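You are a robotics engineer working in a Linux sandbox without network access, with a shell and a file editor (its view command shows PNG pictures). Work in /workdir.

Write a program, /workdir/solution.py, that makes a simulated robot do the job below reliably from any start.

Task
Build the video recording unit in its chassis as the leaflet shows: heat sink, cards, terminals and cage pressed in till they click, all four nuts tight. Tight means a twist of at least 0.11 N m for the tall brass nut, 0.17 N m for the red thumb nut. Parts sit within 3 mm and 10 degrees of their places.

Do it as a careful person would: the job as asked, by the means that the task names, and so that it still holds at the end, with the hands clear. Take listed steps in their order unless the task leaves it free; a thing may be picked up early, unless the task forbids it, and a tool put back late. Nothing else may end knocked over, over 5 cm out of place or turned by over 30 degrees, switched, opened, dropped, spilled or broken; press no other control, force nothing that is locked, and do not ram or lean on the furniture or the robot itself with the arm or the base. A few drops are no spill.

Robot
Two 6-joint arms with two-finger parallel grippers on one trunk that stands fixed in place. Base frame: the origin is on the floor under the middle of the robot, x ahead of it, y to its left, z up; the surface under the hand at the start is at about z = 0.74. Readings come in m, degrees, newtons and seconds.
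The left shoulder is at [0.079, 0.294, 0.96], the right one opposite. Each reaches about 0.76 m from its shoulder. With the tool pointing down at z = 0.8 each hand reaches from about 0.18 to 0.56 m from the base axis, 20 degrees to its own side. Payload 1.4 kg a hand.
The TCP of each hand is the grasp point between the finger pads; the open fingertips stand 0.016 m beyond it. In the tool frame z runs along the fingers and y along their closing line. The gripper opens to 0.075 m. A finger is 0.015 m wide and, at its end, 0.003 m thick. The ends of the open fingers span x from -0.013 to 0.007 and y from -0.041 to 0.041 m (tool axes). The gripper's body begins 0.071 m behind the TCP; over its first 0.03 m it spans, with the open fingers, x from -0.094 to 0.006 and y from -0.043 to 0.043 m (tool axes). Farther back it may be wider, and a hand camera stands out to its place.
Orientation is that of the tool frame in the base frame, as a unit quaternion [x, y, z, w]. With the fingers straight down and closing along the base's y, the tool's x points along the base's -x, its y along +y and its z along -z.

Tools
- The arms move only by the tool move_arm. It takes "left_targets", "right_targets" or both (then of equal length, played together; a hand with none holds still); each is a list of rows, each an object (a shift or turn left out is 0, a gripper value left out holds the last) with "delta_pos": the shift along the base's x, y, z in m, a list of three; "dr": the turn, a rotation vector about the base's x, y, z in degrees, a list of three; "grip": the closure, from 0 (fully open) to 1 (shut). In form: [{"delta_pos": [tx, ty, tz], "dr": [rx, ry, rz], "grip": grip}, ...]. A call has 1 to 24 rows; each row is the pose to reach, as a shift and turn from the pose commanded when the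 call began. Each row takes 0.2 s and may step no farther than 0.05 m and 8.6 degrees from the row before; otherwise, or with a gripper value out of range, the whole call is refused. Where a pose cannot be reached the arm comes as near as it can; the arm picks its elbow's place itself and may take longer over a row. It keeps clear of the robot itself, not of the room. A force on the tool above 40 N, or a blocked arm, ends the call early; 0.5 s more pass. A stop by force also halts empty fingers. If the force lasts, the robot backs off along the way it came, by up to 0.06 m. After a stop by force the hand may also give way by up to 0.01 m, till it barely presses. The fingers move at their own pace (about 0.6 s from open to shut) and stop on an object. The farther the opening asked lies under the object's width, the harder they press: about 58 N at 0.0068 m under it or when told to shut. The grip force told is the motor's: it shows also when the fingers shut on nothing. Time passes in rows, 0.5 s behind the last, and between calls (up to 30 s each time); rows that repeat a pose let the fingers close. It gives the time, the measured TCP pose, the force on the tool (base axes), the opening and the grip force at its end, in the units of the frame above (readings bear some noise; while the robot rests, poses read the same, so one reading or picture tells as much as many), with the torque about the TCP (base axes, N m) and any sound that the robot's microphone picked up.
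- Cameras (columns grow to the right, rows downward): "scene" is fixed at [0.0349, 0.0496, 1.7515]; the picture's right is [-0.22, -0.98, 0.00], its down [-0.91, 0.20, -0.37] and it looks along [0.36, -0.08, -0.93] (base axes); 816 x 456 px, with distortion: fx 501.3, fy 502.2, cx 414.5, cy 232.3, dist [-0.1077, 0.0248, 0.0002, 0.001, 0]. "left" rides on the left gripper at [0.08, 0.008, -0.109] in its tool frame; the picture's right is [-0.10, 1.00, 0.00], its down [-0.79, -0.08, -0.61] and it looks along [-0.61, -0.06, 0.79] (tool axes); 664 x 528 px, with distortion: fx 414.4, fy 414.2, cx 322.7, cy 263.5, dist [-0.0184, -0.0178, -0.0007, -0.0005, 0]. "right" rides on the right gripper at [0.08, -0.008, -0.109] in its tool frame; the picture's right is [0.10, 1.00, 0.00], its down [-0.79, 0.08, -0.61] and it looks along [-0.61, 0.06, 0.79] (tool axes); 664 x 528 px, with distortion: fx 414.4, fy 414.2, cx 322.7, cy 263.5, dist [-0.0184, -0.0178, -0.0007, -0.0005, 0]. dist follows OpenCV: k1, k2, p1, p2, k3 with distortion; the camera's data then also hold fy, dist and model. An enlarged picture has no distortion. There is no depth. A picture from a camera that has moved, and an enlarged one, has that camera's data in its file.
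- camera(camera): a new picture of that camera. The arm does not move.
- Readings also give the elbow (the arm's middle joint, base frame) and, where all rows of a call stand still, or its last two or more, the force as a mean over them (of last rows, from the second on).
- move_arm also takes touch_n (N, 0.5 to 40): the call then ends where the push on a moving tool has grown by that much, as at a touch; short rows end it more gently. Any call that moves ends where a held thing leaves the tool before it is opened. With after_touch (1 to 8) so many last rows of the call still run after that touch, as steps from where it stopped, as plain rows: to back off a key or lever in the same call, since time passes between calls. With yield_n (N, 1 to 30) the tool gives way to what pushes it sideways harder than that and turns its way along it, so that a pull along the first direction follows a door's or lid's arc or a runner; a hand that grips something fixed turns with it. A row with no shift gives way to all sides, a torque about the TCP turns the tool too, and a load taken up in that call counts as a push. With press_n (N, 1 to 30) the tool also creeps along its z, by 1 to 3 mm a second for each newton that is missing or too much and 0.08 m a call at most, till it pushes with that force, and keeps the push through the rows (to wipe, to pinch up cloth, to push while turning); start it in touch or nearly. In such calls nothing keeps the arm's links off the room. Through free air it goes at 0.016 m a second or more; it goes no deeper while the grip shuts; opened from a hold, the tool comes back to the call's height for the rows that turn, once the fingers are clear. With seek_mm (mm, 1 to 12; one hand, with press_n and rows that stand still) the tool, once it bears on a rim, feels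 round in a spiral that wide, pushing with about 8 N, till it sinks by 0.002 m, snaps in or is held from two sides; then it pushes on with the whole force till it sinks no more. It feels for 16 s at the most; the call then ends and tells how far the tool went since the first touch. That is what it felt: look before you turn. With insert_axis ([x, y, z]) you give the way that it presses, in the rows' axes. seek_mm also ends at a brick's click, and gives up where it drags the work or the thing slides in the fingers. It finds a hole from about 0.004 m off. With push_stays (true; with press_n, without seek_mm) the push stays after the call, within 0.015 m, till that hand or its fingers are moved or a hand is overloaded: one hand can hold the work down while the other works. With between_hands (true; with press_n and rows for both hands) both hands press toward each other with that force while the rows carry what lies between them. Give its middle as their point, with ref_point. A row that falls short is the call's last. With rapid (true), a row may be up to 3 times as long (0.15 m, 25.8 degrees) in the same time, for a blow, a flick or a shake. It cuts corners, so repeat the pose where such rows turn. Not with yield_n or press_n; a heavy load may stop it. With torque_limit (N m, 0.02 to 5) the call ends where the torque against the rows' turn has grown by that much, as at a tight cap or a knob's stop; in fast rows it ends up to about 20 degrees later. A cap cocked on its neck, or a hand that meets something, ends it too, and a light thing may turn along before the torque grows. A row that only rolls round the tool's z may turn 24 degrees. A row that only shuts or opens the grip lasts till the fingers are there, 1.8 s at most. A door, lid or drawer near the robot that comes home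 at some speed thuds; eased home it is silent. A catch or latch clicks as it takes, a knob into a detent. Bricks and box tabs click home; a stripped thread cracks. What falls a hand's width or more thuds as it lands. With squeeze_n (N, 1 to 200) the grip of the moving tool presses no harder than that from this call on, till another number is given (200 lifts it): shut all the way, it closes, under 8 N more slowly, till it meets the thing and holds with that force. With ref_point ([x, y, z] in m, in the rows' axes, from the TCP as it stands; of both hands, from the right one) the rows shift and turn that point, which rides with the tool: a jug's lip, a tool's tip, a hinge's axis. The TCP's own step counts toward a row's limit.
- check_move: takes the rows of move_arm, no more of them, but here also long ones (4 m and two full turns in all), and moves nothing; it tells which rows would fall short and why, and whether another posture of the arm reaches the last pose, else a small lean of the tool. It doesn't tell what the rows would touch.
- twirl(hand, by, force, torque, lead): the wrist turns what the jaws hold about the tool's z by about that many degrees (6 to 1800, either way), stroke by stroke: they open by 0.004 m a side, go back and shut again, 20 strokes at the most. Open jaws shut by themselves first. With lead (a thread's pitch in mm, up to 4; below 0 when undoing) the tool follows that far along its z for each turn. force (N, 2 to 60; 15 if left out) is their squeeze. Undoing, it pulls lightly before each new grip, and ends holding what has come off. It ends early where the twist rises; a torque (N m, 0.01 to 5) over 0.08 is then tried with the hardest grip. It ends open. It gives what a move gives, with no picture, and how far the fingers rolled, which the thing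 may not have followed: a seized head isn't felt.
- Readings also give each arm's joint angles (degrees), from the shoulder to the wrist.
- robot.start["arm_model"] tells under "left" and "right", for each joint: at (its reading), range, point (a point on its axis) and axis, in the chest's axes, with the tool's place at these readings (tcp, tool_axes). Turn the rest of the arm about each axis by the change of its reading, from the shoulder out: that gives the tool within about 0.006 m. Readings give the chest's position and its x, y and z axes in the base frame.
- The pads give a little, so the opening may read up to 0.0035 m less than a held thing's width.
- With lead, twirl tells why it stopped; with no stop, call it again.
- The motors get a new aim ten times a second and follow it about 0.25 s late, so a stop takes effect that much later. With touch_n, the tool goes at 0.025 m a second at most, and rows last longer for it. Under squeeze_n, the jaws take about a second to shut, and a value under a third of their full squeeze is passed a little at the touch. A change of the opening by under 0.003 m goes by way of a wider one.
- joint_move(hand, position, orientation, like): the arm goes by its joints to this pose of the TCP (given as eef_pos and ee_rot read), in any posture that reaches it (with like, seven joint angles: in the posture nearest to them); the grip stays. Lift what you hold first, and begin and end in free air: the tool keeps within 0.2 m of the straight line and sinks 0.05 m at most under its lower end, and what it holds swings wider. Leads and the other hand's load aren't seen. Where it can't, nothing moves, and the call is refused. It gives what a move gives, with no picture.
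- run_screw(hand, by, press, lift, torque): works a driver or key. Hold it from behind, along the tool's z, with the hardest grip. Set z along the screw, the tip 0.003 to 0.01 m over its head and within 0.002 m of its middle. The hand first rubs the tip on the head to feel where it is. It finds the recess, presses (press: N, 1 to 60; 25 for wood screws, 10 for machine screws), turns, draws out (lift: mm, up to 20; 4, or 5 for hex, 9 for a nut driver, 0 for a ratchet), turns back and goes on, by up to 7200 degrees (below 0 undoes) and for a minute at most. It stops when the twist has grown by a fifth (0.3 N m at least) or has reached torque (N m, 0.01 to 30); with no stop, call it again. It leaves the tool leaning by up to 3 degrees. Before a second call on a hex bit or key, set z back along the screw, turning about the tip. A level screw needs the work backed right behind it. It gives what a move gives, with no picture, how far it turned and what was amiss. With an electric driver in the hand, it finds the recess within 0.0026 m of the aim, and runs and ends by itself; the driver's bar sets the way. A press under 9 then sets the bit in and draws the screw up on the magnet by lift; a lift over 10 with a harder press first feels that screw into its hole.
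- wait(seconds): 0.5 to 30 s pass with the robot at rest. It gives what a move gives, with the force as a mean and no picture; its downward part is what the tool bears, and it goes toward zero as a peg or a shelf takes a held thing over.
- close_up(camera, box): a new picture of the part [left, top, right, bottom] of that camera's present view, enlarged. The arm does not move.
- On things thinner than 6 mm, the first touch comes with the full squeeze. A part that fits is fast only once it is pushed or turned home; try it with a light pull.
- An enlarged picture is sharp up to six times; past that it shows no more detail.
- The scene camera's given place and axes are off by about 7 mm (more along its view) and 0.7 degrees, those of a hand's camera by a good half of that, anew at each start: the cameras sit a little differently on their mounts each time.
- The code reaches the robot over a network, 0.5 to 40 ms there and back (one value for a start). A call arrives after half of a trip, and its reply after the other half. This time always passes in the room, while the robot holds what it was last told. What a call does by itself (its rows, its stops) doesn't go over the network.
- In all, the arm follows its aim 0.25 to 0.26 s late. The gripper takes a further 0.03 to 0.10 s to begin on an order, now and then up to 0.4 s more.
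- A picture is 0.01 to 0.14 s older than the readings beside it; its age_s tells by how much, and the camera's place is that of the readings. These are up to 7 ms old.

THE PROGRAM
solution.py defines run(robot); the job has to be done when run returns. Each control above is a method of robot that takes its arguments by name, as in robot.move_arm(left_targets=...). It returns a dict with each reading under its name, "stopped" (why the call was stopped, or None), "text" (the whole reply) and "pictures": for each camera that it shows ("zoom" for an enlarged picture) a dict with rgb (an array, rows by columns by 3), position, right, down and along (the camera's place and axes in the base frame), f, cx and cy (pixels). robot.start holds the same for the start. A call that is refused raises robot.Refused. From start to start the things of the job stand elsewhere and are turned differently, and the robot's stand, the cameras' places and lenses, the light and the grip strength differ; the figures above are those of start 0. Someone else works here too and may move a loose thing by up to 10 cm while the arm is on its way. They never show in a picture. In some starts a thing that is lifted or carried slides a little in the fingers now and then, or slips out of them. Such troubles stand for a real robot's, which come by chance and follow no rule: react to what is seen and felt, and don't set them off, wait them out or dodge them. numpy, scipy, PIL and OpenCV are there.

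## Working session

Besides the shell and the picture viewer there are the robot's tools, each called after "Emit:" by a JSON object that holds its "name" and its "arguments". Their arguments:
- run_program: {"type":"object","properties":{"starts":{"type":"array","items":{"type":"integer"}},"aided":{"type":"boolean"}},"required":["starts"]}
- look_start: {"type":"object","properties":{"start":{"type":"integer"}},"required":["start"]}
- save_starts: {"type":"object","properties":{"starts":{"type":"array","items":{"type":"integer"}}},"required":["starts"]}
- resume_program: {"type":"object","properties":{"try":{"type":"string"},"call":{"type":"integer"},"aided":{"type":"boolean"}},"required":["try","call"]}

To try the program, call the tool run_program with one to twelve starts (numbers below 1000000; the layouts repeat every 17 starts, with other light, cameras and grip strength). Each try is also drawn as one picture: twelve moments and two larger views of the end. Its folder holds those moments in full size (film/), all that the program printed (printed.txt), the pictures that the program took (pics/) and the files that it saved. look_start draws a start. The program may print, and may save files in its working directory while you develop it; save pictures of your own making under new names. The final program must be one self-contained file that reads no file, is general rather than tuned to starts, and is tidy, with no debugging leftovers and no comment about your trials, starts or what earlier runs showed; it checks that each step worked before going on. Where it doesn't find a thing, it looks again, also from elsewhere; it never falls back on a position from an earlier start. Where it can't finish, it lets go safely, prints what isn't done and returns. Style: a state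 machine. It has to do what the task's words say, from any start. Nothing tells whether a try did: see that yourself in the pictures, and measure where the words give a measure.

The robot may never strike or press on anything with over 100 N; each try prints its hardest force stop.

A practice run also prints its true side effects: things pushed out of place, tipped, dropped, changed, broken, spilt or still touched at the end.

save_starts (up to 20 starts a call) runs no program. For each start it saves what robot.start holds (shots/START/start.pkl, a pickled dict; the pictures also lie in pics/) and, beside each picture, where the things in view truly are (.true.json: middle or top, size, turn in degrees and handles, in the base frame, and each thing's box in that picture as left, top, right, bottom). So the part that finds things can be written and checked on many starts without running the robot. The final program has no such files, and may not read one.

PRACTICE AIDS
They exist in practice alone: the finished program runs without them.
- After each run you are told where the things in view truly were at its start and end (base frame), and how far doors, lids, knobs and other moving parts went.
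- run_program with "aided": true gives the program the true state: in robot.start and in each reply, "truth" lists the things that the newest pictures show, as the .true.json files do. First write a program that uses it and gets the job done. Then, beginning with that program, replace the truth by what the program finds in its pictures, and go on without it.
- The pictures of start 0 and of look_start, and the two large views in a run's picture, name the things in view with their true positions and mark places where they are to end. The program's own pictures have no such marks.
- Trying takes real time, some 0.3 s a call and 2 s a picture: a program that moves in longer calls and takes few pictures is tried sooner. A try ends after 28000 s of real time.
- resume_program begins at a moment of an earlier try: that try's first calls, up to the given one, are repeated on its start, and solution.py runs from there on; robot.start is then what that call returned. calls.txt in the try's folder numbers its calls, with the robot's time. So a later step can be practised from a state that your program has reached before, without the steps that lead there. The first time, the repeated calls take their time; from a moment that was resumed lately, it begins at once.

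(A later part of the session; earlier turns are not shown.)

```bash
cd /workdir && cat src/l_hands.py
```

```text
# ------------------------------------------------------------------------------------------- taking and putting

SQUEEZE, EMPTY = 50.0, 0.6


def within_reach(arm, T, point=(0, 0, 0)):
    """The tool pose, leant about a point of the tool as little as the arm needs to take it."""
    waist = np.radians(arm.readings(T)[0])
    poses = np.array([turned(T, sign * a * at(np.sin(waist), -np.cos(waist), 0), apply(T, point))
                      for a in np.arange(0, 25, 0.5) for sign in (1, -1)])
    spare = np.minimum(arm.reach(poses), 0.75 * LEEWAY)
    return poses[spare.argmax()]


def above(arm, relief, T, least, shell, room):
    """The lowest tool pose, at least so high above T, at which a shell has that much room."""
    for height in np.arange(least, 160, 4):
        lifted = within_reach(arm, shifted(T, height * Z), foot_of(arm, T))
        if relief.room(lifted[None], shell)[0] > room:
            break
    return lifted


def widest_gap(arm, relief, T, width, most):
    """How far each finger can stand off a part without coming near other things."""
    gaps = np.arange(1.0, min(most, (WIDEST - width) / 2) + 0.1, 0.5)
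    rooms = np.array([relief.room(T[None], hand_shell(arm.side, width + 2 * g))[0] for g in gaps])
    return gaps[np.argmax(np.minimum(gaps, rooms + 0.5) + 0.01 * gaps)]


def way_down(arm, relief, T, height):
    """The sideways shift that leaves the hand and its load the most room as they come down to a height over T."""
    shifts = np.array([0 * X] + [r * spin(a * Z) @ X for r in (4, 8) for a in range(0, 360, 45)])
    rooms = [relief.room(np.array([shifted(T, shift + h * Z) for h in np.arange(height, height + 90, 12)]), arm.shell()).min()
             for shift in shifts]
    return shifts[np.argmax(np.minimum(rooms, 6) - 0.1 * np.linalg.norm(shifts, axis=1))]


def feasible(arm, relief, T, width):
    """Whether the arm can take a tool pose with the fingers that far apart."""
    return arm.reach(T[None])[0] > 0.5 and relief.room(T[None], hand_shell(arm.side, width) * np.float32([1, 1, 1, 0]))[0] > -0.3


def rise(arm, height):
    arm.settle(within_reach(arm, shifted(arm.T, height * Z)), 5, 2)


def look_at(bench, arm, thing):
    """A picture enlarged to the place where a part was last known to lie."""
    return bench.look(arm, around(thing.middle, 1.4 * thing.model.radius + 5))[0]


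def descend(arm, tool, height):
    """Comes straight down to a tool pose from that high above it."""
    arm.settle(within_reach(arm, shifted(tool, height * Z)))
    arm.glide([tool], 5.0)
    for _ in range(2):
        if arm.miss(tool)[2] > -3.5 and np.abs(arm.miss(tool)).max() > 1.3:
            arm.glide([tool])
    debug(f"  at grip: miss {arm.miss(tool).round(1)} {gap(tool, arm.T)[1]:.1f} force {arm.force}")  #d
    if np.abs(arm.miss(tool)).max() > 3:
        raise Trouble("the fingers did not get round the part")


def shut_on(arm, width):
    return max(width - 3.3, 0.25 * width) < arm.width < width + 2.5


def take(bench, arm, thing, move):
    """From above the part: goes down round it, shuts the fingers and lifts it."""
    tool, model = move.start @ move.pick, thing.model
    arm.opening = move.width + 2 * widest_gap(arm, bench.relief(thing), tool, move.width, 6)
    tips = apply(tool, FINGER_TIP)[:, 2].min()
    descend(arm, tool, apply(move.start, model.corners)[:, 2].max() + 6 - tips)
    x, _, z, _, turn, _ = difference(inv(move.start @ move.grip) @ arm.T, HERE)
    arm.close(SQUEEZE)
    debug(f"  closed: width {arm.width:.1f} of {move.width:.1f} squeeze {arm.squeeze} miss {arm.miss(tool).round(1)}")  #d
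    askew = angle(move.pick[:3, 1], move.grip[:3, 1])
    if not shut_on(arm, move.width + 0.2 * askew):
        raise Trouble(f"the fingers did not close on the {thing.kind}")
    bench.things.remove(thing)
    arm.load = Thing(thing.kind, inv(move.grip @ pose((x, 0, z), spin(turn * Y))))
    arm.anchor = arm.load.T
    rise(arm, 22 + 0.017 * askew * model.radius)


def look_at_load(bench, arm):
    """Learns from one pair of pictures where the arm is and how the part sits in its fingers.
    Tells whether the part has slid from where the fingers took it."""
    load, model, T = arm.load, arm.load.model, arm.T
    if arm.width < EMPTY:
        raise Trouble(f"the {load.kind} has slipped out")
    view, _ = bench.look(arm, around(apply(T, load.middle), 1.3 * model.radius + 14))
    covers = arm.cover()[:1] + bench.covers(view.T[:3, 3], apply(T, load.middle), model.radius + 10)
    view.T, covers = arm.mount, [(other, inv(arm.T) @ where) for other, where in covers]
    blurs, tcp = (1.2, 0.8, 0.5, 0.3, max(0.22, model.radius / 300)), np.zeros(3)
    tilt = 0.35 if arm.width < 30 else 1.0
    found = fit(model, [view], load.T, trust((1.2, 0.2, 1.2), (tilt, 2.5, tilt)), blurs, covers, tcp, arm.anchor)
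    starts = slide(model, view, [turned(load.T, a * Y, tcp) for a in range(-30, 31, 6)], 14, 0.7, covers)[:3]
    other = max([found] + [fit(model, [view], start, trust((5, 0.25, 5), (tilt, 12, tilt)), blurs, covers, tcp, arm.anchor)
                           for _, start in starts], key=lambda f: f.score)
    slid = other.score > found.score + 0.06 and evidence(model, other, view, covers) > 1.15 * evidence(model, found, view, covers)
    debug(f"  held {found.score:.2f}/{other.score:.2f} e{evidence(model, found, view, covers):.0f}/{evidence(model, other, view, covers):.0f} from anchor {difference((other if slid else found).T @ inv(arm.anchor), HERE).round(1)}", "SLID" * slid)  #d
    load.T = other.T if slid else found.T
    arm.anchor = load.T if slid else arm.anchor
    snap(f"held {found.score:.2f}/{other.score:.2f}", view, [(model, load.T), (bench.unit(), inv(arm.T))], covers + [(model, load.T)])  #d
    return slid


def foot_of(arm, T=None):
    """The point of the tool's frame that is level with the load's lowest point and under its middle, now or at T.
    Of an empty hand it is the TCP."""
    if arm.load is None:
        return np.zeros(3)
    T = arm.T if T is None else T
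    held, model = T @ arm.load.T, arm.load.model
    return apply(inv(T), [*apply(held, model.middle)[:2], apply(held, model.corners)[:, 2].min()])


def hold_at(arm, goal, height=0.0):
    """The tool pose that holds the load so far above a pose."""
    return shifted(like(arm.load.kind, goal, arm.T @ arm.load.T), height * Z) @ inv(arm.load.T)


def load_offset(arm, goal):
    """The shift and turn by which the load is off a pose."""
    held = arm.T @ arm.load.T
    return difference(held, like(arm.load.kind, goal, held))


def push(arm, T, force, slant=0.0):
    """Presses the load down with a force, slanted by a share of the hand's lean, while the tool keeps to T."""
    foot = foot_of(arm)
    done = arm.steer([arm.posture(T, force * unit(slant * T[:3, 2] - (1 - slant) * Z), foot)], 0, 0)
    debug(f"   push {force:.0f}: off {(-arm.miss(T, foot)).round(1)} turn {difference(arm.T, T)[3:].round(1)} F {arm.force} w {arm.width:.1f} {arm.heard}")  #d
    return done


def wiggle(arm, T, force, sideways):
    """Rubs the load round a pose under a light push, so that it finds its way in."""
    foot = foot_of(arm)
    pulls = [spin(a * Z) @ X * sideways * min(a / 900, (1440 - a) / 120, 1) for a in range(60, 1441, 60)]
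    arm.steer([arm.posture(T, pull - force * Z, foot) for pull in pulls], 0)
    debug(f"   wiggle: off {(-arm.miss(T, foot)).round(1)} turn {difference(arm.T, T)[3:].round(1)} {arm.heard}")  #d


def withdraw(bench, arm):
    """Rises clear with empty fingers and opens them."""
    arm.unload()
    arm.settle(above(arm, bench.relief(), arm.T, 20, hand_shell(arm.side, WIDEST), 3), 5, 2)
    arm.open(WIDEST)


def part_fingers(bench, arm, but=None):
    """Stops pressing and opens the fingers as far as there is room."""
    arm.steer([arm.q], 0)
    width = arm.width + 1.2
    arm.open(width + 2 * widest_gap(arm, bench.relief(but), arm.T, width, 5))


def let_go(bench, arm):
    """Opens the fingers. Gives the part as it should now lie."""
    thing = Thing(arm.load.kind, arm.T @ arm.load.T)
    arm.unload()
    part_fingers(bench, arm)
    bench.things.append(thing)
    return thing
```

```bash
cd /workdir && cat src/m_nuts.py src/p_job.py
```

```text
# ----------------------------------------------------------------------------------------------- turning the nuts

STROKE_STEP, ELBOW_STEP, LONGEST_STROKE, NUT_GAP = 3.75, 4.8, 105.0, 3.0
TIGHT = {"brass nut": 0.11, "red nut": 0.17}
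THREAD, FREE_TURN = 4.5, 1800


class Stroke:
    """The tool poses of a clockwise turn about a nut's axis, and the arm that makes it."""

    def __init__(self, arm, tools, width, nut):
        self.arm, self.tools, self.width, self.nut = arm, tools, width, nut
        self.degrees = STROKE_STEP * (len(tools) - 1)

    def postures(self, order, force=(0, 0, 0)):
        tools = self.tools[::order]
        steps = sorted({1, *range(1, len(tools), 2), len(tools) - 1})
        return [self.arm.posture(tools[k], force, apply(inv(tools[k]), self.nut)) for k in steps]

    def regrip(self):
        """Stops pressing, opens the fingers, turns back round the nut and shuts them."""
        arm = self.arm
        if arm.slipped:
            stopped_at = arm.T
            arm.open(self.width + 2 * NUT_GAP)
            arm.learn_aim(stopped_at)
            debug("   after slip", difference(arm.T, stopped_at).round(1))  #d
        aims = arm.rows([arm.q, arm.q, *self.postures(-1)])
        if not arm.send(aims + aims[-1:] * 2, [arm.opening] + [self.width + 2 * NUT_GAP] * len(aims) + [0], False):
            raise Trouble("the arm was stopped at the nut")

    def turn(self, stages=1):
        """Turns the nut in so many stages, or till the fingers slip. Gives the twist (N m) that it bears after each."""
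        arm, postures, twists = self.arm, np.array(self.postures(1, -1.5 * Z)), []
        if not shut_on(arm, self.width):
            raise Trouble("the fingers did not close on the nut")
        for stage in np.array_split(postures, min(stages, len(postures))):
            if not arm.steer(stage, checked=False) and not arm.slipped:
                raise Trouble("the arm was stopped at the nut")
            twists.append(arm.moment[2] + np.cross(arm.T[:3, 3] - self.nut, arm.force)[2] / 1000)
            if arm.slipped:
                break
        return np.array(twists)


def longest_run(free):
    """The indices of the longest unbroken run of true values round a circle."""
    ends = np.flatnonzero(np.diff(np.r_[0, free, free, 0])).reshape(-1, 2)
    return np.arange(*max(ends, key=np.ptp, default=(0, 0)))[:len(free)] % len(free)


def best_stroke(arms, relief, kind, place, prices, trim):
    """The longest and safest turn that one of the arms can make at a nut, less so many steps at each end."""
    grips, most = grips_of(kind), int(LONGEST_STROKE / STROKE_STEP) + 1
    nuts = np.array([pose(place, spin(-a * Z)) for a in np.arange(0, 360, STROKE_STEP)])
    useful = (grips.poses[:, 2, 2] < -0.5) & (grips.poses[:, 1, 1] > 0) & (grips.group % 2 == 0)
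    useful &= grips.cost < grips.least(grips.cost)[grips.group] + 0.35
    best, stroke = 0, None
    for (side, arm), number in itertools.product(arms.items(), np.flatnonzero(useful)):
        tools, width = nuts @ grips.poses[number], grips.width[number]
        elbow = arm.readings(tools)[:, 2]
        spare = (arm.reach(tools) - LEEWAY) * (np.abs(np.roll(elbow, 1) - np.roll(elbow, -1)) < 2 * ELBOW_STEP)
        for rough in (True, False):
            if (spare > 0).sum() * STROKE_STEP + 30 < best:
                spare[:] = 0
            room = relief.room(tools[spare > 0], hand_shell(side, width + 2 * NUT_GAP, rough))
            spare[spare > 0] = np.minimum(spare[spare > 0], 3 * (room - 0.7))
        for least, bonus in ((0, 0), (2, 12), (5, 24), (10, 30)):
            run = longest_run(spare > least)
            count = min(max(len(run) - 2 * trim, 7), len(run), most)
            run = run[(len(run) - count) // 2:][:count]
            worth = STROKE_STEP * (len(run) - 1) + bonus - 10 * (grips.cost[number] + prices[side])
            if len(run) > 3 and worth > best:
                best, stroke = worth, Stroke(arm, tools[run], width, np.array(place))
    return stroke

# ------------------------------------------------------------------------------------------------ state machine

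class Seat:
    """Where a part belongs and how it is made fast. It enters at the height of the mouth, which is depth above
    its place, and it has to come straight down through the headroom."""

    def __init__(self, kind, place, mouth, fastening=None, headroom=0):
        self.kind, self.place, self.fastening = kind, np.array(place, float), fastening
        self.depth = mouth - self.place[2]
        self.headroom = max(headroom, self.depth + 6)

    def holds(self, T, leniency=1.0):
        """Whether a part at T sits here; a nut may stand higher on its thread."""
        model, seated = MODELS[self.kind], pose(self.place)
        T = like(self.kind, T, seated)
        off = apply(T, model.middle) - apply(seated, model.middle)
        off[2] -= np.clip(off[2], 0, THREAD * (self.fastening == "thread"))
        return np.linalg.norm(off) < leniency * (2 + model.radius / 80) and gap(T, seated)[1] < 6.5 * leniency


TOP = BOARD_Z + PCB
LEAFLET = [Seat("board", BOARD_AT, STUD_TOP), *(Seat("brass nut", (*stud, TOP), STUD_TOP, "thread") for stud in STUDS),
           Seat("coin cell", (-6, -5, TOP), 18.7), Seat("heat sink", (6, 39, 12.6), 14.6, "click"),
           Seat("power card", (20, 77, TOP), 18.6, "click"), Seat("memory card", (-28, 27, TOP), 18.7, "click"),
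           *(Seat("terminal", (46, y, TOP), 17.4, "click") for y in (57, 25)),
           Seat("fan", (-48, 40, FLOOR_Z), 20), Seat("filter", (-58, 40, FLOOR_Z), 19.7),
           Seat("cage", (0, -60, FLOOR_Z), 15, "click"), *(Seat("disk", (0, y, 8.7), 28) for y in (-44, -76)),
           Seat("lid", (0, 0, LID_Z), LID_Z + POST_TOP - SHOULDER_Z, headroom=POST_TOP - LID_Z + 6),
           *(Seat("red nut", (*post, LID_Z + LID_HEIGHT), POST_TOP, "thread") for post in POSTS)]


# Where a part is aimed at in successive tries: along the camera's line of sight and across it.
DITHER = ((0, 0), (0, 0), (2, 0), (-2, 0), (3.8, 0), (-3.8, 0), (0, 1.5), (0, -1.5))


class State(enum.Enum):
    FIND_KIT = "find_kit"
    SURVEY = "survey"
    NEXT_STEP = "next_step"
    SEARCH = "search"
    LOCATE = "locate"
    PLAN = "plan"
    APPROACH = "approach"
    GRIP = "grip"
    CARRY = "carry"
    ALIGN = "align"
    LOWER = "lower"
    PRESS = "press"
    RELEASE = "release"
    INSPECT = "inspect"
    REACH_NUT = "reach_nut"
    TURN_NUT = "turn_nut"
    TEST_NUT = "test_nut"
    RECOVER = "recover"
    GIVE_UP = "give_up"
    FINISH = "finish"
    DONE = "done"


class Progress:
    """How far one step of the leaflet has got."""

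    def __init__(self):
        self.thing = self.move = self.origin = self.lost_at = self.stroke = self.free_twist = None
        self.aside, self.fast = np.zeros(3), False
        self.looks = self.plans = self.regrasps = self.troubles = self.misgrips = self.misfits = self.misfits_before = 0
        self.reaches = self.strokes = self.turned = self.firm = 0


class Job:
    """Each state is a method that does one step, checks it and returns the next state."""

    def __init__(self, robot):
        self.robot, self.state, self.rng = robot, State.FIND_KIT, np.random.default_rng(0)
        self.arms, self.arm, self.bench = {}, None, None
        self.todo, self.now = list(LEAFLET), Progress()

    def step(self):
        try:
            self.state = getattr(self, self.state.value)()
        except Exception as trouble:
            print(f"Trouble in {self.state.value}: {trouble}")
            debug(f"TROUBLE in {self.state.value}: {trouble}", *[] if isinstance(trouble, Trouble) else ["CRASH", __import__("traceback").format_exc()])  #d
            self.now.troubles += 1
            self.now.misgrips += self.state is State.GRIP
            self.now.misfits += self.state in (State.LOWER, State.PRESS)
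            self.state = {State.GIVE_UP: State.FINISH, State.FINISH: State.DONE}.get(self.state, State.RECOVER)

    @property
    def seat(self):
        return self.todo[0]

    @property
    def depth(self):
        """How far above the end of the move the part begins to enter its place."""
        move = self.now.move
        if move.onto == "seat":
            return self.seat.depth - (apply(move.end, MODELS[self.seat.kind].middle) - apply(move.rest, MODELS[self.seat.kind].middle))[2]
        return HOLDERS[move.onto][2] if move.onto in HOLDERS else 0

    def park(self, arm):
        travel(arm, self.bench.relief() if arm is self.arm else self.bench.fog(), PARK * (SIDES[arm.side], 1, 1, 1, 1, 1))

    def use(self, arm):
        """Lets this arm work: the other one gets out of its way, and the first time its errors are learnt."""
        if arm is not self.arm:
            self.park(next(other for other in self.arms.values() if other is not arm))
            self.arm = arm
        if arm.mount is arm.told_mount:
            measure_mount(arm)
        for _ in range(8):
            if arm.known:
                return
            postures = [sighting[0] for sighting in arm.calibration.sightings]
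            travel(arm, self.bench.fog(), chassis_vantage(arm, self.bench.fog(), postures, self.rng))
            view, score = self.bench.look(arm)
            debug(f"{arm.side} sighting {score:.2f}")  #d
            if arm.known:
                self.bench.place_trunk(*(each.kit for each in self.arms.values()))
                self.bench.examine(arm, view)
        raise Trouble(f"the {arm.side} camera does not find the kit")

    def go_and_look(self, offer, loyalty, points=None):
        """Takes the arm with the best offer (tool pose and worth) there. Gives its picture and that worth."""
        while True:
            offers = [(*offer(arm), arm) for arm in self.arms.values()]
            T, worth, arm = max(offers, key=lambda each: each[1] * (loyalty if each[2] is self.arm else 1))
            debug(f"search {arm.side} gains {[round(o[1]) for o in offers]} missing {[k for k in SIGNS if self.bench.missing(k)]}")  #d
            if T is None:
                raise Trouble("no place to look from")
            known = arm.known
            self.use(arm)
            if known:
                travel(arm, self.bench.fog(), T)
                return self.bench.look(arm, points)[0], max(each[1] for each in offers)

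    def explore(self, interest):
        """Looks from where most of the interesting cells show. Gives how much that was worth."""
        self.now.looks += 1
        view, worth = self.go_and_look(lambda arm: self.bench.best_vantage(arm, interest, self.rng), 2.5)
        self.bench.examine(self.arm, view)
        return worth

    def lose(self, fallen_at=None):
        """The part is not where it was thought to lie, or it has fallen: it is sought round that place."""
        place = self.now.thing.middle if fallen_at is None else fallen_at
        self.bench.misses += [(self.seat.kind, place)] * (fallen_at is None)
        self.bench.forget(self.now.thing)
        self.now.thing, self.now.lost_at, self.now.looks = None, place * (1, 1, 0), 0
        self.now.troubles += 1
        return State.SEARCH

    def find_kit(self):
        kit = find_kit(View(self.robot.start["pictures"]["scene"])).T
        self.arms = {side: Arm(self.robot, side, kit) for side in SIDES}
        self.arm, self.bench = self.arms["right"], Bench(kit)
        return State.SURVEY

    def survey(self):
        if not self.arms["left"].known:
            self.use(self.arms["left"])
        if any(map(self.bench.missing, SIGNS)) and self.now.looks < 12 and self.explore(np.ones(len(CELLS_SEARCHED))) > 25:
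            return State.SURVEY
        return State.NEXT_STEP

    def next_step(self):
        self.now = Progress()
        self.bench.place_trunk(*(each.kit for each in self.arms.values()))
        debug("==", *([self.seat.kind, self.seat.place] if self.todo else ["all done"]))  #d
        return State.SEARCH if self.todo else State.FINISH

    def search(self):
        now, bench, kind = self.now, self.bench, self.seat.kind
        if now.troubles > 20 or now.looks > 24:
            return State.GIVE_UP
        if bench.loose(kind):
            now.thing = next((thing for thing in bench.loose(kind) if thing.aloft and not thing.located), None)
            return State.LOCATE if now.thing else State.PLAN
        if now.looks == 10:
            bench.misses = []
        interest = np.ones(len(CELLS_SEARCHED))
        if now.lost_at is not None:
            interest = 0.05 + 3 * np.exp(-0.5 * (np.linalg.norm(CELLS_SEARCHED - now.lost_at, axis=1) / 70) ** 2)
        if now.lost_at is None and now.looks < 6 or now.looks % 3 != 1:
            self.explore(interest)
        else:
            place = self.rng.choice(CELLS_SEARCHED) if now.lost_at is None else now.lost_at + (now.looks - 1) * self.rng.normal(0, 4, 3)
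            place[2] = max(bench.base(place, 60), 0)
            now.looks += 1
            view, _ = self.go_and_look(lambda arm: bench.side_vantage(arm, place, 60, [eye for eye, _ in bench.looks], self.rng), 1.5)
            bench.examine(self.arm, view)
            if not bench.loose(kind) and (now.origin is not None or now.looks > 9):
                bench.rummage(self.arm, view, kind, place)
        return State.SEARCH

    def locate(self):
        """Measures a part from two sides."""
        thing, views, whites = self.now.thing, [], []
        place, radius = thing.middle, thing.model.radius
        while len(views) < 2:
            eyes = [view.T[:3, 3] for view in views]
            views.append(self.go_and_look(lambda arm: self.bench.side_vantage(arm, place, radius, eyes, self.rng), 1.5,
                                          around(place, 1.6 * radius + 8))[0])
            whites.append(self.arm.white)
        found = self.bench.triangulate(thing, views, whites)
        debug(f"  located {found.score:.2f} c{found.colour:.2f} s{found.shown:.2f} at {found.T[:3, 3].round(1)} up {found.T[2, :3]}")  #d
        if found.score < 0.5 or found.colour < 0 or found.shown < 0.1:
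            return self.lose()
        thing.T, thing.located = found.T, True
        if self.seat.fastening != "click" and self.seat.holds(found.T, 3 if self.now.turned >= 720 else 1.15):
            return self.accept(found.T)
        return self.lose() if self.bench.buried(thing, found.T) and not self.seat.holds(found.T, 3) else State.PLAN

    def plan(self):
        now, held = self.now, self.arm.load is not None
        prices = {side: 0.7 * (arm is not self.arm) for side, arm in self.arms.items()}
        prices.update(regrasp=REGRASP, delay=1 + 4 * now.regrasps, direct=60 * (held and now.misfits - now.misfits_before > 2))
        offers = [(*plan(self.bench, self.arms, thing, self.seat, prices, self.rng), thing)
                  for thing in ([now.thing] if now.thing else self.bench.loose(self.seat.kind))]
        cost, move, now.thing = min(offers, key=lambda offer: offer[0])
        now.plans += 1
        if move is None and not held and not now.thing.located:
            return State.LOCATE
        if move is None and not held and now.plans < 12:
            debug("no plan, so it is something else")  #d
            return self.lose()
        if move is None or now.plans > 24:
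            debug("no plan")  #d
            return State.GIVE_UP
        now.move, now.misfits_before = move, now.misfits
        debug(f"plan {cost:.1f} {move.side} w{move.width:.0f} lean {angle((move.start @ move.pick)[:3, 2], -Z):.0f}>{angle((move.end @ move.grip)[:3, 2], -Z):.0f} onto {move.onto} {now.thing.middle.round()} > {move.end[:3, 3].round()}")  #d
        return State.CARRY if held else State.APPROACH

    def approach(self):
        """Goes over the part and looks whether it still lies as planned."""
        thing, move = self.now.thing, self.now.move
        arm = self.arms[move.side]
        self.use(arm)
        arm.opening, relief = WIDEST, self.bench.relief()
        travel(arm, relief, above(arm, relief, move.start @ move.pick, 24, hand_shell(arm.side, WIDEST), 5))
        found = self.bench.identify(arm, look_at(self.bench, arm, thing), thing.kind, thing.middle, thing)
        planned = move.start
        shift, turn = gap(like(thing.kind, found.T, planned), planned, thing.model.middle)
        debug(f"  seen {found.score:.2f} c{found.colour:.2f} s{found.shown:.2f} moved {shift:.1f} {turn:.1f}")  #d
        if found.shown < 0.3 and found.score < 0.7:
            return State.GRIP if thing.located else State.LOCATE
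        if found.score < 0.52 or found.colour < 0:
            return self.lose()
        if max(shift, turn) > 12 and not convincing(found):
            return State.LOCATE
        thing.T, move.start = found.T, like(thing.kind, found.T, planned)
        fits = feasible(arm, self.bench.relief(), move.start @ move.pick, move.width + 3)
        if max(shift, turn) < 12 and fits and arm.reach((move.end @ move.grip)[None])[0] > 0.5:
            return State.GRIP
        return State.GRIP if shift < 2 and turn < 3 and self.now.plans % 3 == 0 else State.PLAN

    def grip(self):
        now = self.now
        now.origin, now.fast, now.turned = now.move.start, False, 0
        take(self.bench, self.arm, now.thing, now.move)
        return State.CARRY

    def carry(self):
        arm, relief, move = self.arm, self.bench.relief(), self.now.move
        tool = like(arm.load.kind, move.end, move.end @ move.grip @ arm.load.T) @ inv(arm.load.T)
        self.now.aside = way_down(arm, relief, tool, self.depth + 20)
        travel(arm, relief, above(arm, relief, shifted(tool, self.now.aside), self.depth + 10, arm.shell(), 4 + 0.06 * arm.load.model.radius))
        return State.ALIGN

    def align(self):
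        """Brings the part close over its place, by what the hand's camera shows of both."""
        arm, goal, height = self.arm, self.now.move.end, self.depth + 8
        for again in range(3):
            slid, tool = look_at_load(self.bench, arm), hold_at(arm, goal)
            if slid and not feasible(arm, self.bench.relief(), tool, arm.width + 1) or arm.reach(tool[None])[0] < -0.7 and self.now.plans % 3:
                return State.PLAN
            foot, high = foot_of(arm), load_offset(arm, goal)[2]
            start = within_reach(arm, hold_at(arm, goal, height), foot)
            if again == 2 or (np.divide(gap(start, arm.T, foot), (7, 2.5)) < 1).all():
                break
            if high > height + 20:
                way = [within_reach(arm, shifted(hold_at(arm, goal, h), self.now.aside), foot) for h in (high, height + 12)]
                arm.glide(way, 8, foot)
            arm.settle(start, 3, 2, foot)
        return State.LOWER

    def lower(self):
        """Sets the part down, and rubs it round where it meets the rim of its place."""
        arm, now, depth = self.arm, self.now, self.depth
        fastening = self.seat.fastening if now.move.onto == "seat" else None
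        sight = unit((arm.T @ arm.mount)[:3, 2] * (1, 1, 0) + 0.01 * X)
        goal = shifted(now.move.end, np.array([sight, np.cross(Z, sight)]).T @ DITHER[now.misfits % len(DITHER)])
        foot, bottom = foot_of(arm), THREAD * (fastening == "thread")
        arm.heard, level = "", max(depth - 6, bottom - 1, 0)
        arm.glide([within_reach(arm, hold_at(arm, goal, depth + 3), foot), hold_at(arm, goal, level)], 2.5, foot)
        debug(f"  lowered to {level:.1f}: {load_offset(arm, now.move.end).round(1)} {arm.heard}")  #d
        if now.move.onto == "ground":
            return State.RELEASE
        heavy = arm.load.kind == "lid"
        for again, force in enumerate((2.5, 8, 8) if heavy else (2.5, 2.5)):
            if again:
                wiggle(arm, hold_at(arm, goal, load_offset(arm, goal)[2]), *((3, 2.5), (8, 5))[again - 1])
            if load_offset(arm, goal)[2] < depth - 3.5:
                arm.glide([hold_at(arm, goal, bottom)], 3, foot)
                level = bottom
            push(arm, hold_at(arm, goal, level), force)
            if fastening == "click" and "snap" in arm.heard:
                return State.PRESS
            look_at_load(self.bench, arm)
            debug(f"  seen at {load_offset(arm, now.move.end).round(1)}")  #d
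            enough = depth - 3 if fastening else 2 if not again else depth - 3.5 if heavy else max(0.45 * depth, 2)
            if load_offset(arm, goal)[2] < enough or again and fastening == "click":
                return State.PRESS if fastening == "click" else State.RELEASE
        raise Trouble(f"the {arm.load.kind} does not go in")

    def press(self):
        """Pushes harder and harder till the part clicks."""
        arm = self.arm
        tool = hold_at(arm, self.now.move.end)
        for force in range(6, 31, 3):
            slant = 1 - np.degrees(np.arcsin(min(9.5 / force, 1))) / max(angle(tool[:3, 2], -Z), 1)
            if "snap" in arm.heard or not push(arm, tool, force, np.clip(max((force - 12) / 20, slant), 0, 0.7)):
                break
            if np.linalg.norm(arm.miss(tool, foot_of(arm))[:2]) > 4 + force / 6:
                break
        self.now.fast = "snap" in arm.heard
        if not self.now.fast:
            raise Trouble(f"the {arm.load.kind} does not click")
        return State.RELEASE

    def release(self):
        now = self.now
        now.thing = let_go(self.bench, self.arm)
        withdraw(self.bench, self.arm)
        now.thing.T, now.thing.aloft = now.move.rest, now.move.onto == "seat"
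        now.regrasps += 1
        if now.fast:
            return self.accept(now.thing.T)
        return State.INSPECT if now.move.onto == "seat" else State.PLAN

    def inspect(self):
        """Looks whether the part sits in its place."""
        arm, thing, seat = self.arm, self.now.thing, self.seat
        play = THREAD / 2 * (seat.fastening == "thread")
        thing.T = pose(seat.place + play * Z * (not self.now.fast))
        view = look_at(self.bench, arm, thing)
        covers = arm.cover() + self.bench.covers(view.T[:3, 3], thing.middle, 1.5 * thing.model.radius, thing)
        found = fit(thing.model, [view], thing.T, trust((0.8, 0.8, 1 + play), 2), blurs_for(thing.model)[1:], covers)
        judged(thing.model, found, view, covers, arm.white)
        snap(f"seated {found.score:.2f}", view, [(thing.model, found.T), (self.bench.unit(), HERE)], covers + [(thing.model, found.T)])  #d
        debug(f"  seated {found.score:.2f} c{found.colour:.2f} s{found.shown:.2f} n{found.count} off {difference(found.T, like(thing.kind, pose(seat.place), found.T)).round(1)}")  #d
        if found.score > 0.55 and found.colour > 0 and found.shown > 0.1 and seat.holds(found.T):
            return self.accept(found.T)
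        return State.LOCATE

    def accept(self, T):
        """The part is in its place at T. A nut is done only when it is tight and has come down."""
        now, seat = self.now, self.seat
        if seat.fastening == "thread" and not (now.fast and T[2, 3] < seat.place[2] + 2.5):
            now.thing.T, now.fast, now.troubles = pose(seat.place + THREAD / 2 * Z), False, now.troubles + 1
            return State.REACH_NUT if now.troubles < 20 else State.GIVE_UP
        now.thing.T, now.thing.seated = pose(seat.place), True
        self.todo.pop(0)
        return State.NEXT_STEP

    def reach_nut(self):
        """Puts the fingers round a nut that stands on its thread, with the longest turn ahead of them."""
        now, nut = self.now, self.now.thing
        prices = {side: 0.7 * (arm is not self.arm) for side, arm in self.arms.items()}
        stroke = now.stroke = best_stroke(self.arms, self.bench.relief(nut), nut.kind, nut.T[:3, 3], prices, now.reaches)
        now.reaches += 1
        if stroke is None:
            return State.GIVE_UP
        arm, relief, middle = stroke.arm, self.bench.relief(), len(stroke.tools) // 2
        debug(f"  stroke {arm.side} {stroke.degrees} lean {angle(stroke.tools[0][:3, 2], -Z):.0f}")  #d
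        self.use(arm)
        travel(arm, relief, above(arm, relief, stroke.tools[middle], 20, hand_shell(arm.side, WIDEST), 4))
        look_at(self.bench, arm, nut)
        arm.opening = stroke.width + 2 * NUT_GAP
        descend(arm, stroke.tools[middle], 16)
        arm.glide(list(stroke.tools[middle::-1]))
        arm.close()
        twists = stroke.turn(8)
        now.free_twist, now.firm = min(np.median(twists), 0.12), 0
        debug(f"  first twists {twists.round(2)} w {arm.width:.1f} sq {arm.squeeze}")  #d
        return State.TURN_NUT

    def turn_nut(self):
        now = self.now
        now.stroke.regrip()
        twist = now.stroke.turn()[0] - now.free_twist
        now.strokes, now.turned = now.strokes + 1, now.turned + now.stroke.degrees
        debug(f"   stroke {now.turned:.0f} twist {twist:.2f} off {difference(self.arm.T, now.stroke.tools[-1]).round(1)} sq {self.arm.squeeze} {self.arm.heard}")  #d
        if now.turned > 20 * 360:
            return State.GIVE_UP
        tight = TIGHT[self.seat.kind]
        due = now.turned > FREE_TURN and (twist > tight or now.strokes % 4 == 0)
        return State.TEST_NUT if due or twist > 2 * tight or self.arm.slipped else State.TURN_NUT

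    def test_nut(self):
        """Turns in stages and reads the twist. The nut is tight when it bears enough in two turns running,
        or far more than that all through one."""
        now, tight = self.now, TIGHT[self.seat.kind]
        now.stroke.regrip()
        twists = now.stroke.turn(8) - now.free_twist
        now.turned += now.stroke.degrees
        now.firm = now.firm + 1 + (np.median(twists) > 1.5 * tight) if np.quantile(twists, 0.85) > 1.2 * tight else 0
        debug(f"  test {now.turned:.0f} twists {twists.round(2)} sq {self.arm.squeeze} {self.arm.heard}")  #d
        if now.firm < 2:
            return State.TEST_NUT if now.firm else State.TURN_NUT
        now.fast, now.stroke = True, None
        part_fingers(self.bench, self.arm, now.thing)
        withdraw(self.bench, self.arm)
        return State.INSPECT

    def recover(self):
        """Gets the hand clear after a trouble and takes the step up again where that is safe."""
        arm, now = self.arm, self.now
        if now.troubles > 20:
            return State.GIVE_UP
        if not self.arms["left"].known:
            return State.SURVEY
        if arm.load and arm.width > EMPTY:
            rise(arm, self.depth + 8)
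            return State.CARRY if now.misfits - now.misfits_before < 3 and now.troubles % 5 else State.PLAN
        dropped = arm.load and apply(arm.T, arm.load.middle)
        if arm.opening == 0 and arm.width > EMPTY:
            part_fingers(self.bench, arm, now.thing)
        withdraw(self.bench, arm)
        if dropped is not None:
            return self.lose(dropped)
        if now.stroke:
            now.stroke = None
            return State.INSPECT
        if now.thing and (now.thing.aloft or now.misgrips % 3 == 2):
            return State.LOCATE
        return State.SEARCH

    def give_up(self):
        """Puts a held part back where it was taken and gets the hand clear."""
        arm, relief = self.arm, self.bench.relief()
        debug(f"GIVE UP {self.seat.kind}")  #d
        if arm.load and arm.width > EMPTY:
            tool = self.now.origin @ inv(arm.load.T)
            travel(arm, relief, above(arm, relief, tool, 25, arm.shell(), 4))
            arm.glide([tool], 4.0)
            let_go(self.bench, arm)
        elif arm.opening == 0:
            part_fingers(self.bench, arm, self.now.thing)
        withdraw(self.bench, arm)
        return State.FINISH

    def finish(self):
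        self.park(self.arm)
        return State.DONE


def run(robot):
    np.empty(30_000_000, np.uint8)
    job = Job(robot)
    while job.state is not State.DONE:
        job.step()
    print("Not done: " + ", ".join(seat.kind for seat in job.todo) if job.todo else "The unit is built.")
```

```bash
cd /workdir && cat src/h_sight.py src/j_bench.py
```

```text
# ------------------------------------------------------------------------------------------- sightings of the kit

FINGER_BOX = [175, 150, 495, 404]
KIT_FOUND = 0.42


def find_kit(view):
    """The pose of the mat with the chassis in a picture of the scene camera (base frame)."""
    grid = [pose(KIT_NEAR + (x, y, 0), spin(a * Z)) for x in range(-120, 121, 60) for y in range(-150, 151, 60)
            for a in (-4, 0, 4)]
    starts = [pose(view.on_level(view.pixels(T[:3, 3]), KIT_NEAR[2]), T[:3, :3])
              for _, T in slide(KIT, view, grid, 36, 4, most=500)[:5]]
    return max((fit(KIT, [view], T, trust((20, 20, 8), (0.7, 0.7, 4)), (5, 3, 2)) for T in starts), key=lambda f: f.score)


def measure_mount(arm):
    """Learns how the hand's camera truly sits, from the outline of the fingers at two openings."""
    eye, found = arm.told_mount[:3, 3], None
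    for opening in (22, WIDEST):
        arm.open(opening)
        view = View(arm.robot.close_up(camera=arm.side, box=FINGER_BOX)["pictures"]["zoom"], arm.told_mount)
        model = finger_outlines(arm.width)
        model.middle = np.zeros(3)
        if found is None:
            starts = slide(model, view, [pose(d * arm.told_mount[:3, 2]) for d in range(-12, 13, 3)], 14, 0.6)[:4]
            found = max((fit(model, [view], T, trust(5, 0.4), (1.5, 1, 0.6, 0.4, 0.25), about=eye, anchor=HERE)
                         for _, T in starts), key=lambda f: f.score)
        else:
            found = fit(model, [view], found.T, found.info, (1, 0.6, 0.4, 0.25), about=apply(found.T, eye))
    arm.mount = inv(found.T) @ arm.told_mount
    return found.score


def register(arm, views, covers, model=KIT):
    """Corrects the arm's calibration by the fixed things in pictures taken from one pose. Gives the fit's score."""
    arm.local = HERE
    T = arm.T
    for view in views[::-1]:
        view.T = T @ arm.mount
    eye, sight, covers = view.T[:3, 3], view.T[:3, 2], [*arm.cover(), *covers]
    doubt = arm.calibration.doubt(arm.q)
    prior = np.linalg.inv(6 * doubt)
    turn = np.sqrt(np.trace(doubt[3:, 3:]) / 3)
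    shift = np.hypot(np.sqrt(np.trace(doubt[:3, :3]) / 3), 4 * turn)
    best = fit(model, views, HERE, prior, (1.6, 1, 0.6, 0.4), covers, T[:3, 3], most=300) if shift < 3 else Fit(HERE)
    if best.score < KIT_FOUND + 0.08 and (shift > 3 or best.count > 150):
        turns, depths = (step * np.arange(-n, n + 1) for step, n in ((2.5, min(int(1.8 * turn), 6)), (18, int(shift > 7))))
        poses = [shifted(turned(HERE, a * sight, eye), d * sight) for a in turns for d in depths]
        for _, start in slide(model, view, poses, np.clip(5 * shift, 28, 85), 3, covers, 200)[:4]:
            found = fit(model, views, start, prior / 6, (4, 2.5, 1.5, 1, 0.6, 0.4), covers, T[:3, 3], HERE, 300)
            best = max(best, found, key=lambda f: f.score)
            if best.score > KIT_FOUND + 0.15:
                break
    true = inv(best.T) @ T
    miss = difference(true, T)
    odd = miss @ np.linalg.solve(doubt, miss) > 60
    debug(f"  register {best.score:.2f} n{best.count} shift {shift:.1f} miss {miss.round(1)}", "ODD" * int(odd))  #d
    if best.score < KIT_FOUND + 0.1 * odd or best.count < (250 if odd or shift > 5 else 60):
        return 0.0
    arm.calibration.learn(arm.q, true, best.seen)
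    modelled = arm.calibration.tool(arm.q)
    rest = np.linalg.solve(best.seen + np.linalg.inv(UNEXPLAINED), best.seen @ difference(true, modelled))
    arm.local = shifted(turned(HERE, rest[3:], modelled[:3, 3]), rest[:3])
    for view in views:
        view.T = arm.T @ arm.mount
    return best.score


def chassis_vantage(arm, relief, earlier, rng):
    """A tool pose from which the camera sees much of the kit, with a posture unlike the earlier ones."""
    targets = rng.uniform((-70, -40, 0), (0, 70, 0), (900, 3))
    poses = vantages(arm, targets, (240, 360), rng, 48)[:150]
    poses = poses[relief.room(poses, arm.shell()) > TRANSIT_ROOM]
    if not len(poses):
        raise Trouble("no place to look at the kit from")
    q = arm.readings(poses)
    novelty = np.min([np.linalg.norm(q - other, axis=1) for other in earlier] + [np.full(len(q), 45)], 0)
    return poses[np.argmax(in_picture(arm, poses, KIT.edges()[0][::15]).mean(1) * novelty)]

# ------------------------------------------------------------------------------------------- what lies where

# For each kind of part: how many there are, the colours that give it away and the least area (mm^2) of each.
SIGNS = {"lid": (1, {"black": 6000}), "board": (1, {"pcb": 1500}), "cage": (1, {"teal": 1500}),
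         "disk": (2, {"label": 2000}), "filter": (1, {"blue": 100}), "memory card": (1, {"blue": 150}),
         "power card": (1, {"red": 40, "yellow": 40}), "fan": (1, {"black": 200}), "heat sink": (1, {"steel": 150}),
         "coin cell": (1, {"steel": 50}), "terminal": (2, {"green": 60}), "brass nut": (2, {"brass": 60}),
         "red nut": (2, {"red": 100})}
KEPT_IN = {"disk a": "disk", "disk b": "disk", "filter": "filter", "memory card": "memory card", "coin cell": "coin cell"}
FIELD_CELL = 2.5
FIELD = np.stack(np.meshgrid(np.arange(-315, 150, FIELD_CELL), np.arange(-365, 430, FIELD_CELL), [0], indexing="ij"), -1)[:, :, 0]
CELLS_SEARCHED = FIELD[4::6, 4::6].reshape(-1, 3)
FOG = Model([box((-330, 140), (-380, 430), (0, 92), "fog")])
OFF_TABLE = Model([box((-900, TABLE_FRONT - 3), (-900, 900), (TABLE_Z - 2, TABLE_Z), "floor")])


class Thing:
    """A part, its pose in the world (in the tool's frame while it is held) and the eye that found it there.
    A part that is aloft may lie on other things, so that it takes two pictures to tell its height."""

    def __init__(self, kind, T, eye=None, aloft=False):
        self.kind, self.T, self.eye, self.aloft = kind, T, eye, aloft
        self.seated = self.located = False

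    @property
    def model(self):
        return MODELS[self.kind]

    @property
    def middle(self):
        return apply(self.T, self.model.middle)


def silhouettes(view, covers):
    """The pixels that these models take up."""
    mask = np.zeros(view.size[::-1], np.uint8)
    for model, T in covers:
        local = inv(view.T) @ T
        for solid in model.solids:
            q = apply(local, solid.corners)
            front, behind = q[q[:, 2] > 15], q[q[:, 2] <= 15]
            if len(front):
                a, b = np.repeat(front, len(behind), 0), np.tile(behind, (len(front), 1))
                q = np.vstack([front, a + (b - a) * (a[:, 2:] - 15) / (a[:, 2:] - b[:, 2:])])
                cv2.fillConvexPoly(mask, cv2.convexHull((view.centre + view.f * q[:, :2] / q[:, 2:]).astype(np.int32)), 1)
    return cv2.dilate(mask, np.ones((7, 7))) > 0


def on_field(view, image, z):
    """A picture's values at the cells of the field, taken at that height; 0 outside the picture."""
    return cv2.remap(np.float32(image), np.float32(view.pixels(FIELD + z * Z)), None, cv2.INTER_LINEAR)


def leads(kind, view, odds, free, base=0.0, apart=1.7):
    """The places where the colours of a kind of part show, the likeliest first, so many of its radii apart."""
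    model = MODELS[kind]
    z = base + min(model.high[2] / 2, 8 if model.radius < 60 else 40)
    size = int(1.3 * model.radius / FIELD_CELL) | 1
    strength = np.min([cv2.boxFilter(on_field(view, np.clip(2.5 * odds[..., COLOURS.index(colour)] - 0.75, 0, 1) * free, z),
                                     -1, (size, size), normalize=False) * FIELD_CELL ** 2 / area
                       for colour, area in SIGNS[kind][1].items()], 0)
    strength = cv2.blur(strength, (size // 2 | 1,) * 2)
    places = []
    while strength.max() > 1 and len(places) < 150:
        place = FIELD[np.unravel_index(strength.argmax(), strength.shape)]
        places.append(place + z * Z)
        strength[np.linalg.norm(FIELD - place, axis=2) < apart * model.radius] = 0
    return places


def around(place, radius):
    return place + radius * np.vstack([np.eye(3), -np.eye(3)])


def overlap(a, b):
    """Whether one part, as the eye that found it saw it, lies mostly within the outline of another."""
    return a.eye is not None and b.model.hides(apply(inv(b.T), a.eye), apply(inv(b.T) @ a.T, a.model.skin), 4).mean() > 0.7


class Bench:
    """The parts that are known to lie on the table or to sit in the unit."""

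    def __init__(self, kit):
        self.place_trunk(kit, kit)
        self.things = [Thing(kind, pose((*HOLDERS[holder][0], 0))) for holder, kind in KEPT_IN.items()]
        self.looks, self.misses = [], []

    def place_trunk(self, *kits):
        """Goes by the mean of what the two arms take for the kit's pose."""
        self.trunk, self.cache = inv(blend(*kits, 0.5)), {}

    def loose(self, kind):
        return [thing for thing in self.things if thing.kind == kind and not thing.seated]

    def missing(self, kind):
        return SIGNS[kind][0] - sum(thing.kind == kind for thing in self.things)

    def forget(self, thing):
        """A part is gone from its place, so what earlier pictures covered counts no more."""
        self.things, self.looks = [other for other in self.things if other is not thing], []

    def remembered(self, name, things, make):
        key = [(thing.kind, thing.T.tobytes()) for thing in things]
        if self.cache.get(name, [None])[0] != key:
            self.cache.pop(name, None)
            self.cache[name] = key, make([(thing.model, thing.T) for thing in things])
        return self.cache[name][1]

    def relief(self, but=None):
        return self.remembered(("relief", but is None), [thing for thing in self.things if thing is not but],
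                               lambda models: Relief([*models, (TRUNK, self.trunk)]))

    def fog(self):
        """The relief to keep to while parts may lie anywhere."""
        return self.remembered("fog", [thing for thing in self.things if thing.seated],
                               lambda models: Relief([*models, (FOG, HERE), (TRUNK, self.trunk)]))

    def unit(self):
        """The mat and the chassis with what has been built in."""
        def joined(models):
            return Model(KIT.solids + [solid.moved(T) for model, T in models for solid in model.solids],
                         [apply(T, mark) for model, T in models for mark in model.marks], 2.0)

        return self.remembered("unit", [thing for thing in self.things if thing.seated], joined)

    def covers(self, eye, place, radius, but=None):
        """The pieces of things that may stand between the eye and a ball."""
        covers = []
        for model, T in [(CHASSIS, HERE), (FIXTURES, HERE), (TRUNK_SEEN, self.trunk)] + [
                (thing.model, thing.T) for thing in self.things if thing is not but]:
            middles, way = apply(T, model.balls[0]) - eye, place - eye
            share = np.clip(middles @ way / (way @ way), 0, 1)
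            near = np.linalg.norm(middles - np.outer(share, way), axis=1) < model.balls[1] + radius * share + 3
            if near.any():
                covers.append((Model([solid for solid, keep in zip(model.solids, near) if keep], halo=0.4), T))
        return covers

    def look(self, arm, points=None):
        """A picture, enlarged to some points if any are given, with its pose corrected by the fixed things in sight."""
        view = arm.picture()
        views = [view] if points is None else [view, arm.picture(points)]
        score = register(arm, views, [(thing.model, thing.T) for thing in self.things if not thing.seated], self.unit())
        if score and len(arm.whites) < 5:
            plain = ~silhouettes(view, [*arm.cover(), (FIXTURES, HERE), *self.solid_things()])
            plain = (on_field(view, plain, 0) > 0.99) & (ground(FIELD) == 0)
            if plain.sum() > 1500:
                arm.whites.append(np.median(shades(on_field(view, view.rgb, 0)[plain]), 0))
        return views[-1], score

    def solid_things(self):
        return [(CHASSIS, HERE), (SURROUNDINGS, HERE), (TRUNK_SEEN, self.trunk)] + [(thing.model, thing.T) for thing in self.things]

    def base(self, place, radius, but=None):
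        """The height of what a part at this place would lie on, if that is not the mat or the table."""
        heights = self.relief(but).height(ring(place, 0.5 * radius))
        return float(np.median(heights)) if np.median(heights) > 2 else TABLE_Z

    def identify(self, arm, view, kind, place, known=None, base=TABLE_Z):
        """The best fit of a part near a place."""
        model = MODELS[kind]
        covers = arm.cover() + self.covers(view.T[:3, 3], place, 1.5 * model.radius, known)
        if known and known.located:
            found = confirmed(model, view, known.T, covers, arm.white)
        else:
            found = recognise(kind, view, place, covers, arm.white, known and known.T, base)
        snap(f"{kind} {found.score:.2f} c{found.colour:.2f} s{found.shown:.2f}", view, [(model, found.T)], covers)  #d
        return found

    def triangulate(self, thing, views, whites):
        """The best fit of a part to two pictures from different sides, at whatever height it lies."""
        model, starts = thing.model, [thing.T]
        covers = [self.covers(view.T[:3, 3], thing.middle, 1.5 * model.radius, thing) for view in views]
        for k, view in enumerate(views):
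            T = recognise(thing.kind, view, thing.middle, covers[k], whites[k], None, self.base(thing.middle, model.radius, thing)).T
            way = unit(apply(T, model.middle) - view.T[:3, 3])
            poses = [shifted(T, d * way) for d in np.arange(-21, 22, 1.5)]
            starts += [T for _, T in slide(model, views[1 - k], poses, 1.2, 0.6, covers[1 - k])[:1]]
        fits = [fit(model, views, T, trust(8, 10), blurs_for(model), covers[0] + covers[1]) for T in starts]
        best = max(fits, key=lambda found: found.score + 0.03 * (found is fits[0]))
        for k, view in enumerate(views):  #d
            snap(f"two views {best.score:.2f}", view, [(model, best.T)], covers[k])  #d
        return max((judged(model, copy.copy(best), *each) for each in zip(views, covers, whites)), key=lambda found: found.colour)

    def rummage(self, arm, view, kind, near):
        """Seeks a lost part on top of the unit, the holders and the other parts. Tells whether it was found."""
        radius = MODELS[kind].radius
        alike = [thing for thing in self.things if thing.kind == kind]
        taken = silhouettes(view, [*arm.cover(), (OFF_TABLE, HERE), (SURROUNDINGS, HERE), (TRUNK_SEEN, self.trunk)]
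                            + [(thing.model, thing.T) for thing in alike])
        level = max(self.base(near, 60), 0)
        places = leads(kind, view, colour_odds(view.smooth(), arm.white), ~taken, level, 1.0)
        for place in sorted(places, key=lambda place: np.linalg.norm((place - near)[:2]))[:24]:
            if in_picture(arm, arm.T[None], around(place, 0.5 * radius)).mean() > 0.6:
                base = self.base(place, radius)
                found = self.identify(arm, arm.picture(around(place, 1.5 * radius + 6)), kind, place, base=base)
                thing = Thing(kind, found.T, view.T[:3, 3], True)
                debug(f"  rummage {kind} at {place.round()}: {found.score:.2f} c{found.colour:.2f} s{found.shown:.2f}")  #d
                if convincing(found) and not self.refuted(thing) and not any(overlap(thing, other) for other in alike):
                    self.things.append(thing)
                    return True
        return False

    def buried(self, thing, T):
        """Whether a part at T would lie largely inside other things or the ground."""
        points = apply(T, thing.model.skin)
        return (points[:, 2] < self.relief(thing).height(points) - 2.5).mean() > 0.27

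    def refuted(self, thing):
        """Whether such a part cannot lie there, or a closer look has shown twice that it does not."""
        missed = sum(kind == thing.kind and np.linalg.norm(place - thing.middle) < 10 for kind, place in self.misses)
        return missed > 1 or thing.model.radius < 50 and self.buried(thing, thing.T)

    def examine(self, arm, view):
        """Follows up the leads to missing parts in a picture, and notes what the picture has covered."""
        odds, zooms, open_leads = colour_odds(view.smooth(), arm.white), [], []
        taken = silhouettes(view, [*arm.cover(), (OFF_TABLE, HERE), *self.solid_things()])
        for kind in SIGNS:
            radius = MODELS[kind].radius
            for place in leads(kind, view, odds, ~taken)[:self.missing(kind) + 1] if self.missing(kind) > 0 else ():
                if self.missing(kind) == 0 or np.linalg.norm(place - view.T[:3, 3]) > 480 + radius:
                    continue
                if not in_picture(arm, arm.T[None], around(place, 0.5 * radius)).mean() > 0.6:
                    open_leads.append(place)
                    continue
                if not any(np.linalg.norm(place - spot) < 0.4 * size and 1 <= size / radius < 1.6 for spot, size, _ in zooms[-1:]):
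                    zooms.append((place, radius, arm.picture(around(place, 1.5 * radius + 6))))
                found = self.identify(arm, zooms[-1][2], kind, place)
                debug(f"  lead {kind} at {place.round()}: {found.score:.2f} c{found.colour:.2f} s{found.shown:.2f}")  #d
                if convincing(found) and self.admit(Thing(kind, found.T, view.T[:3, 3])):
                    taken |= silhouettes(view, [(MODELS[kind], found.T)])
                elif found.score > 0.5 and found.colour > 0.3:
                    open_leads.append(place)
        seen = self.in_sight(arm, arm.T[None])[0].astype(float)
        for place in open_leads:
            seen[np.linalg.norm(CELLS_SEARCHED - place, axis=1) < 25] = -1
        self.looks.append((view.T[:3, 3], seen))

    def admit(self, thing):
        """Takes a newly found part in, unless it is only a piece of a larger one."""
        if self.refuted(thing) or any(overlap(thing, other) for other in self.things if other.model.radius >= thing.model.radius):
            return False
        self.things = [other for other in self.things if other.seated or other.model.radius > thing.model.radius
                       or not overlap(other, thing)] + [thing]
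        return True

    def in_sight(self, arm, poses):
        """For each tool pose: which cells the hand's camera sees from near and from above."""
        eyes, cells = (poses @ arm.mount)[:, :3, 3], CELLS_SEARCHED + 6 * Z
        way = eyes[:, None] - cells
        distance = np.linalg.norm(way, axis=2)
        seen = in_picture(arm, poses, cells) & (distance < 470) & (way[..., 2] > 0.62 * distance)
        relief = self.relief()
        for eye, row in zip(eyes, seen):
            row[row] = relief.shows(eye, cells[row])
        return seen

    def best_vantage(self, arm, interest, rng):
        """The tool pose that shows most of the interesting cells from a new side, and how much that is."""
        interest = interest * (self.relief().height(CELLS_SEARCHED) < 16) + 1e-9
        for _, seen in self.looks:
            interest = interest * np.choose((seen + 1).astype(int), (2, 1, 0.12))
        interest = np.minimum(interest, 6)
        targets = CELLS_SEARCHED[rng.choice(len(interest), 700, p=interest / interest.sum())]
        poses = vantages(arm, targets, (240, 400), rng, 48)[:110]
        poses = poses[self.fog().room(poses, arm.shell()) > TRANSIT_ROOM]
        poses = poses[apply(inv(self.trunk), (poses @ arm.mount)[:, :3, 3])[:, 0] > 170]
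        if not len(poses):
            return None, 0.0
        worth = self.in_sight(arm, poses) * interest
        eyes = (poses @ arm.mount)[:, :3, 3]
        for eye, seen in self.looks:
            alike = np.exp(-np.linalg.norm(eyes - eye, axis=1) ** 2 / 110 ** 2)
            worth *= 1 - 0.9 * np.outer(alike, seen != 0)
        gain = worth.sum(1) / (1 + np.abs(arm.readings(poses) - arm.q).max(1) / 300)
        return poses[gain.argmax()], gain.max()

    def side_vantage(self, arm, place, radius, eyes, rng):
        """The tool pose that best shows a place from another side than the eyes did, and how good it is."""
        for farthest, slant in ((270, 45), (330, 55), (400, 64)):
            poses = vantages(arm, np.tile(place, (700, 1)), (180 + radius, farthest + 1.5 * radius), rng, slant)[:120]
            poses = poses[self.fog().room(poses, arm.shell()) > TRANSIT_ROOM]
            if len(poses) > 20:
                break
        if not len(poses):
            return None, 0.0
        points, relief = around(place, 0.7 * radius), self.relief()
        worth = in_picture(arm, poses, points).mean(1) ** 2 * 270 / farthest
        for k, eye in enumerate((poses @ arm.mount)[:, :3, 3]):
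            worth[k] *= (0.1 + relief.shows(eye, points + 0.3 * radius * Z).mean()) * unit(eye - place)[2]
            worth[k] *= min([angle(eye - place, other - place) for other in eyes] + [45])
        return poses[worth.argmax()], worth.max()
```

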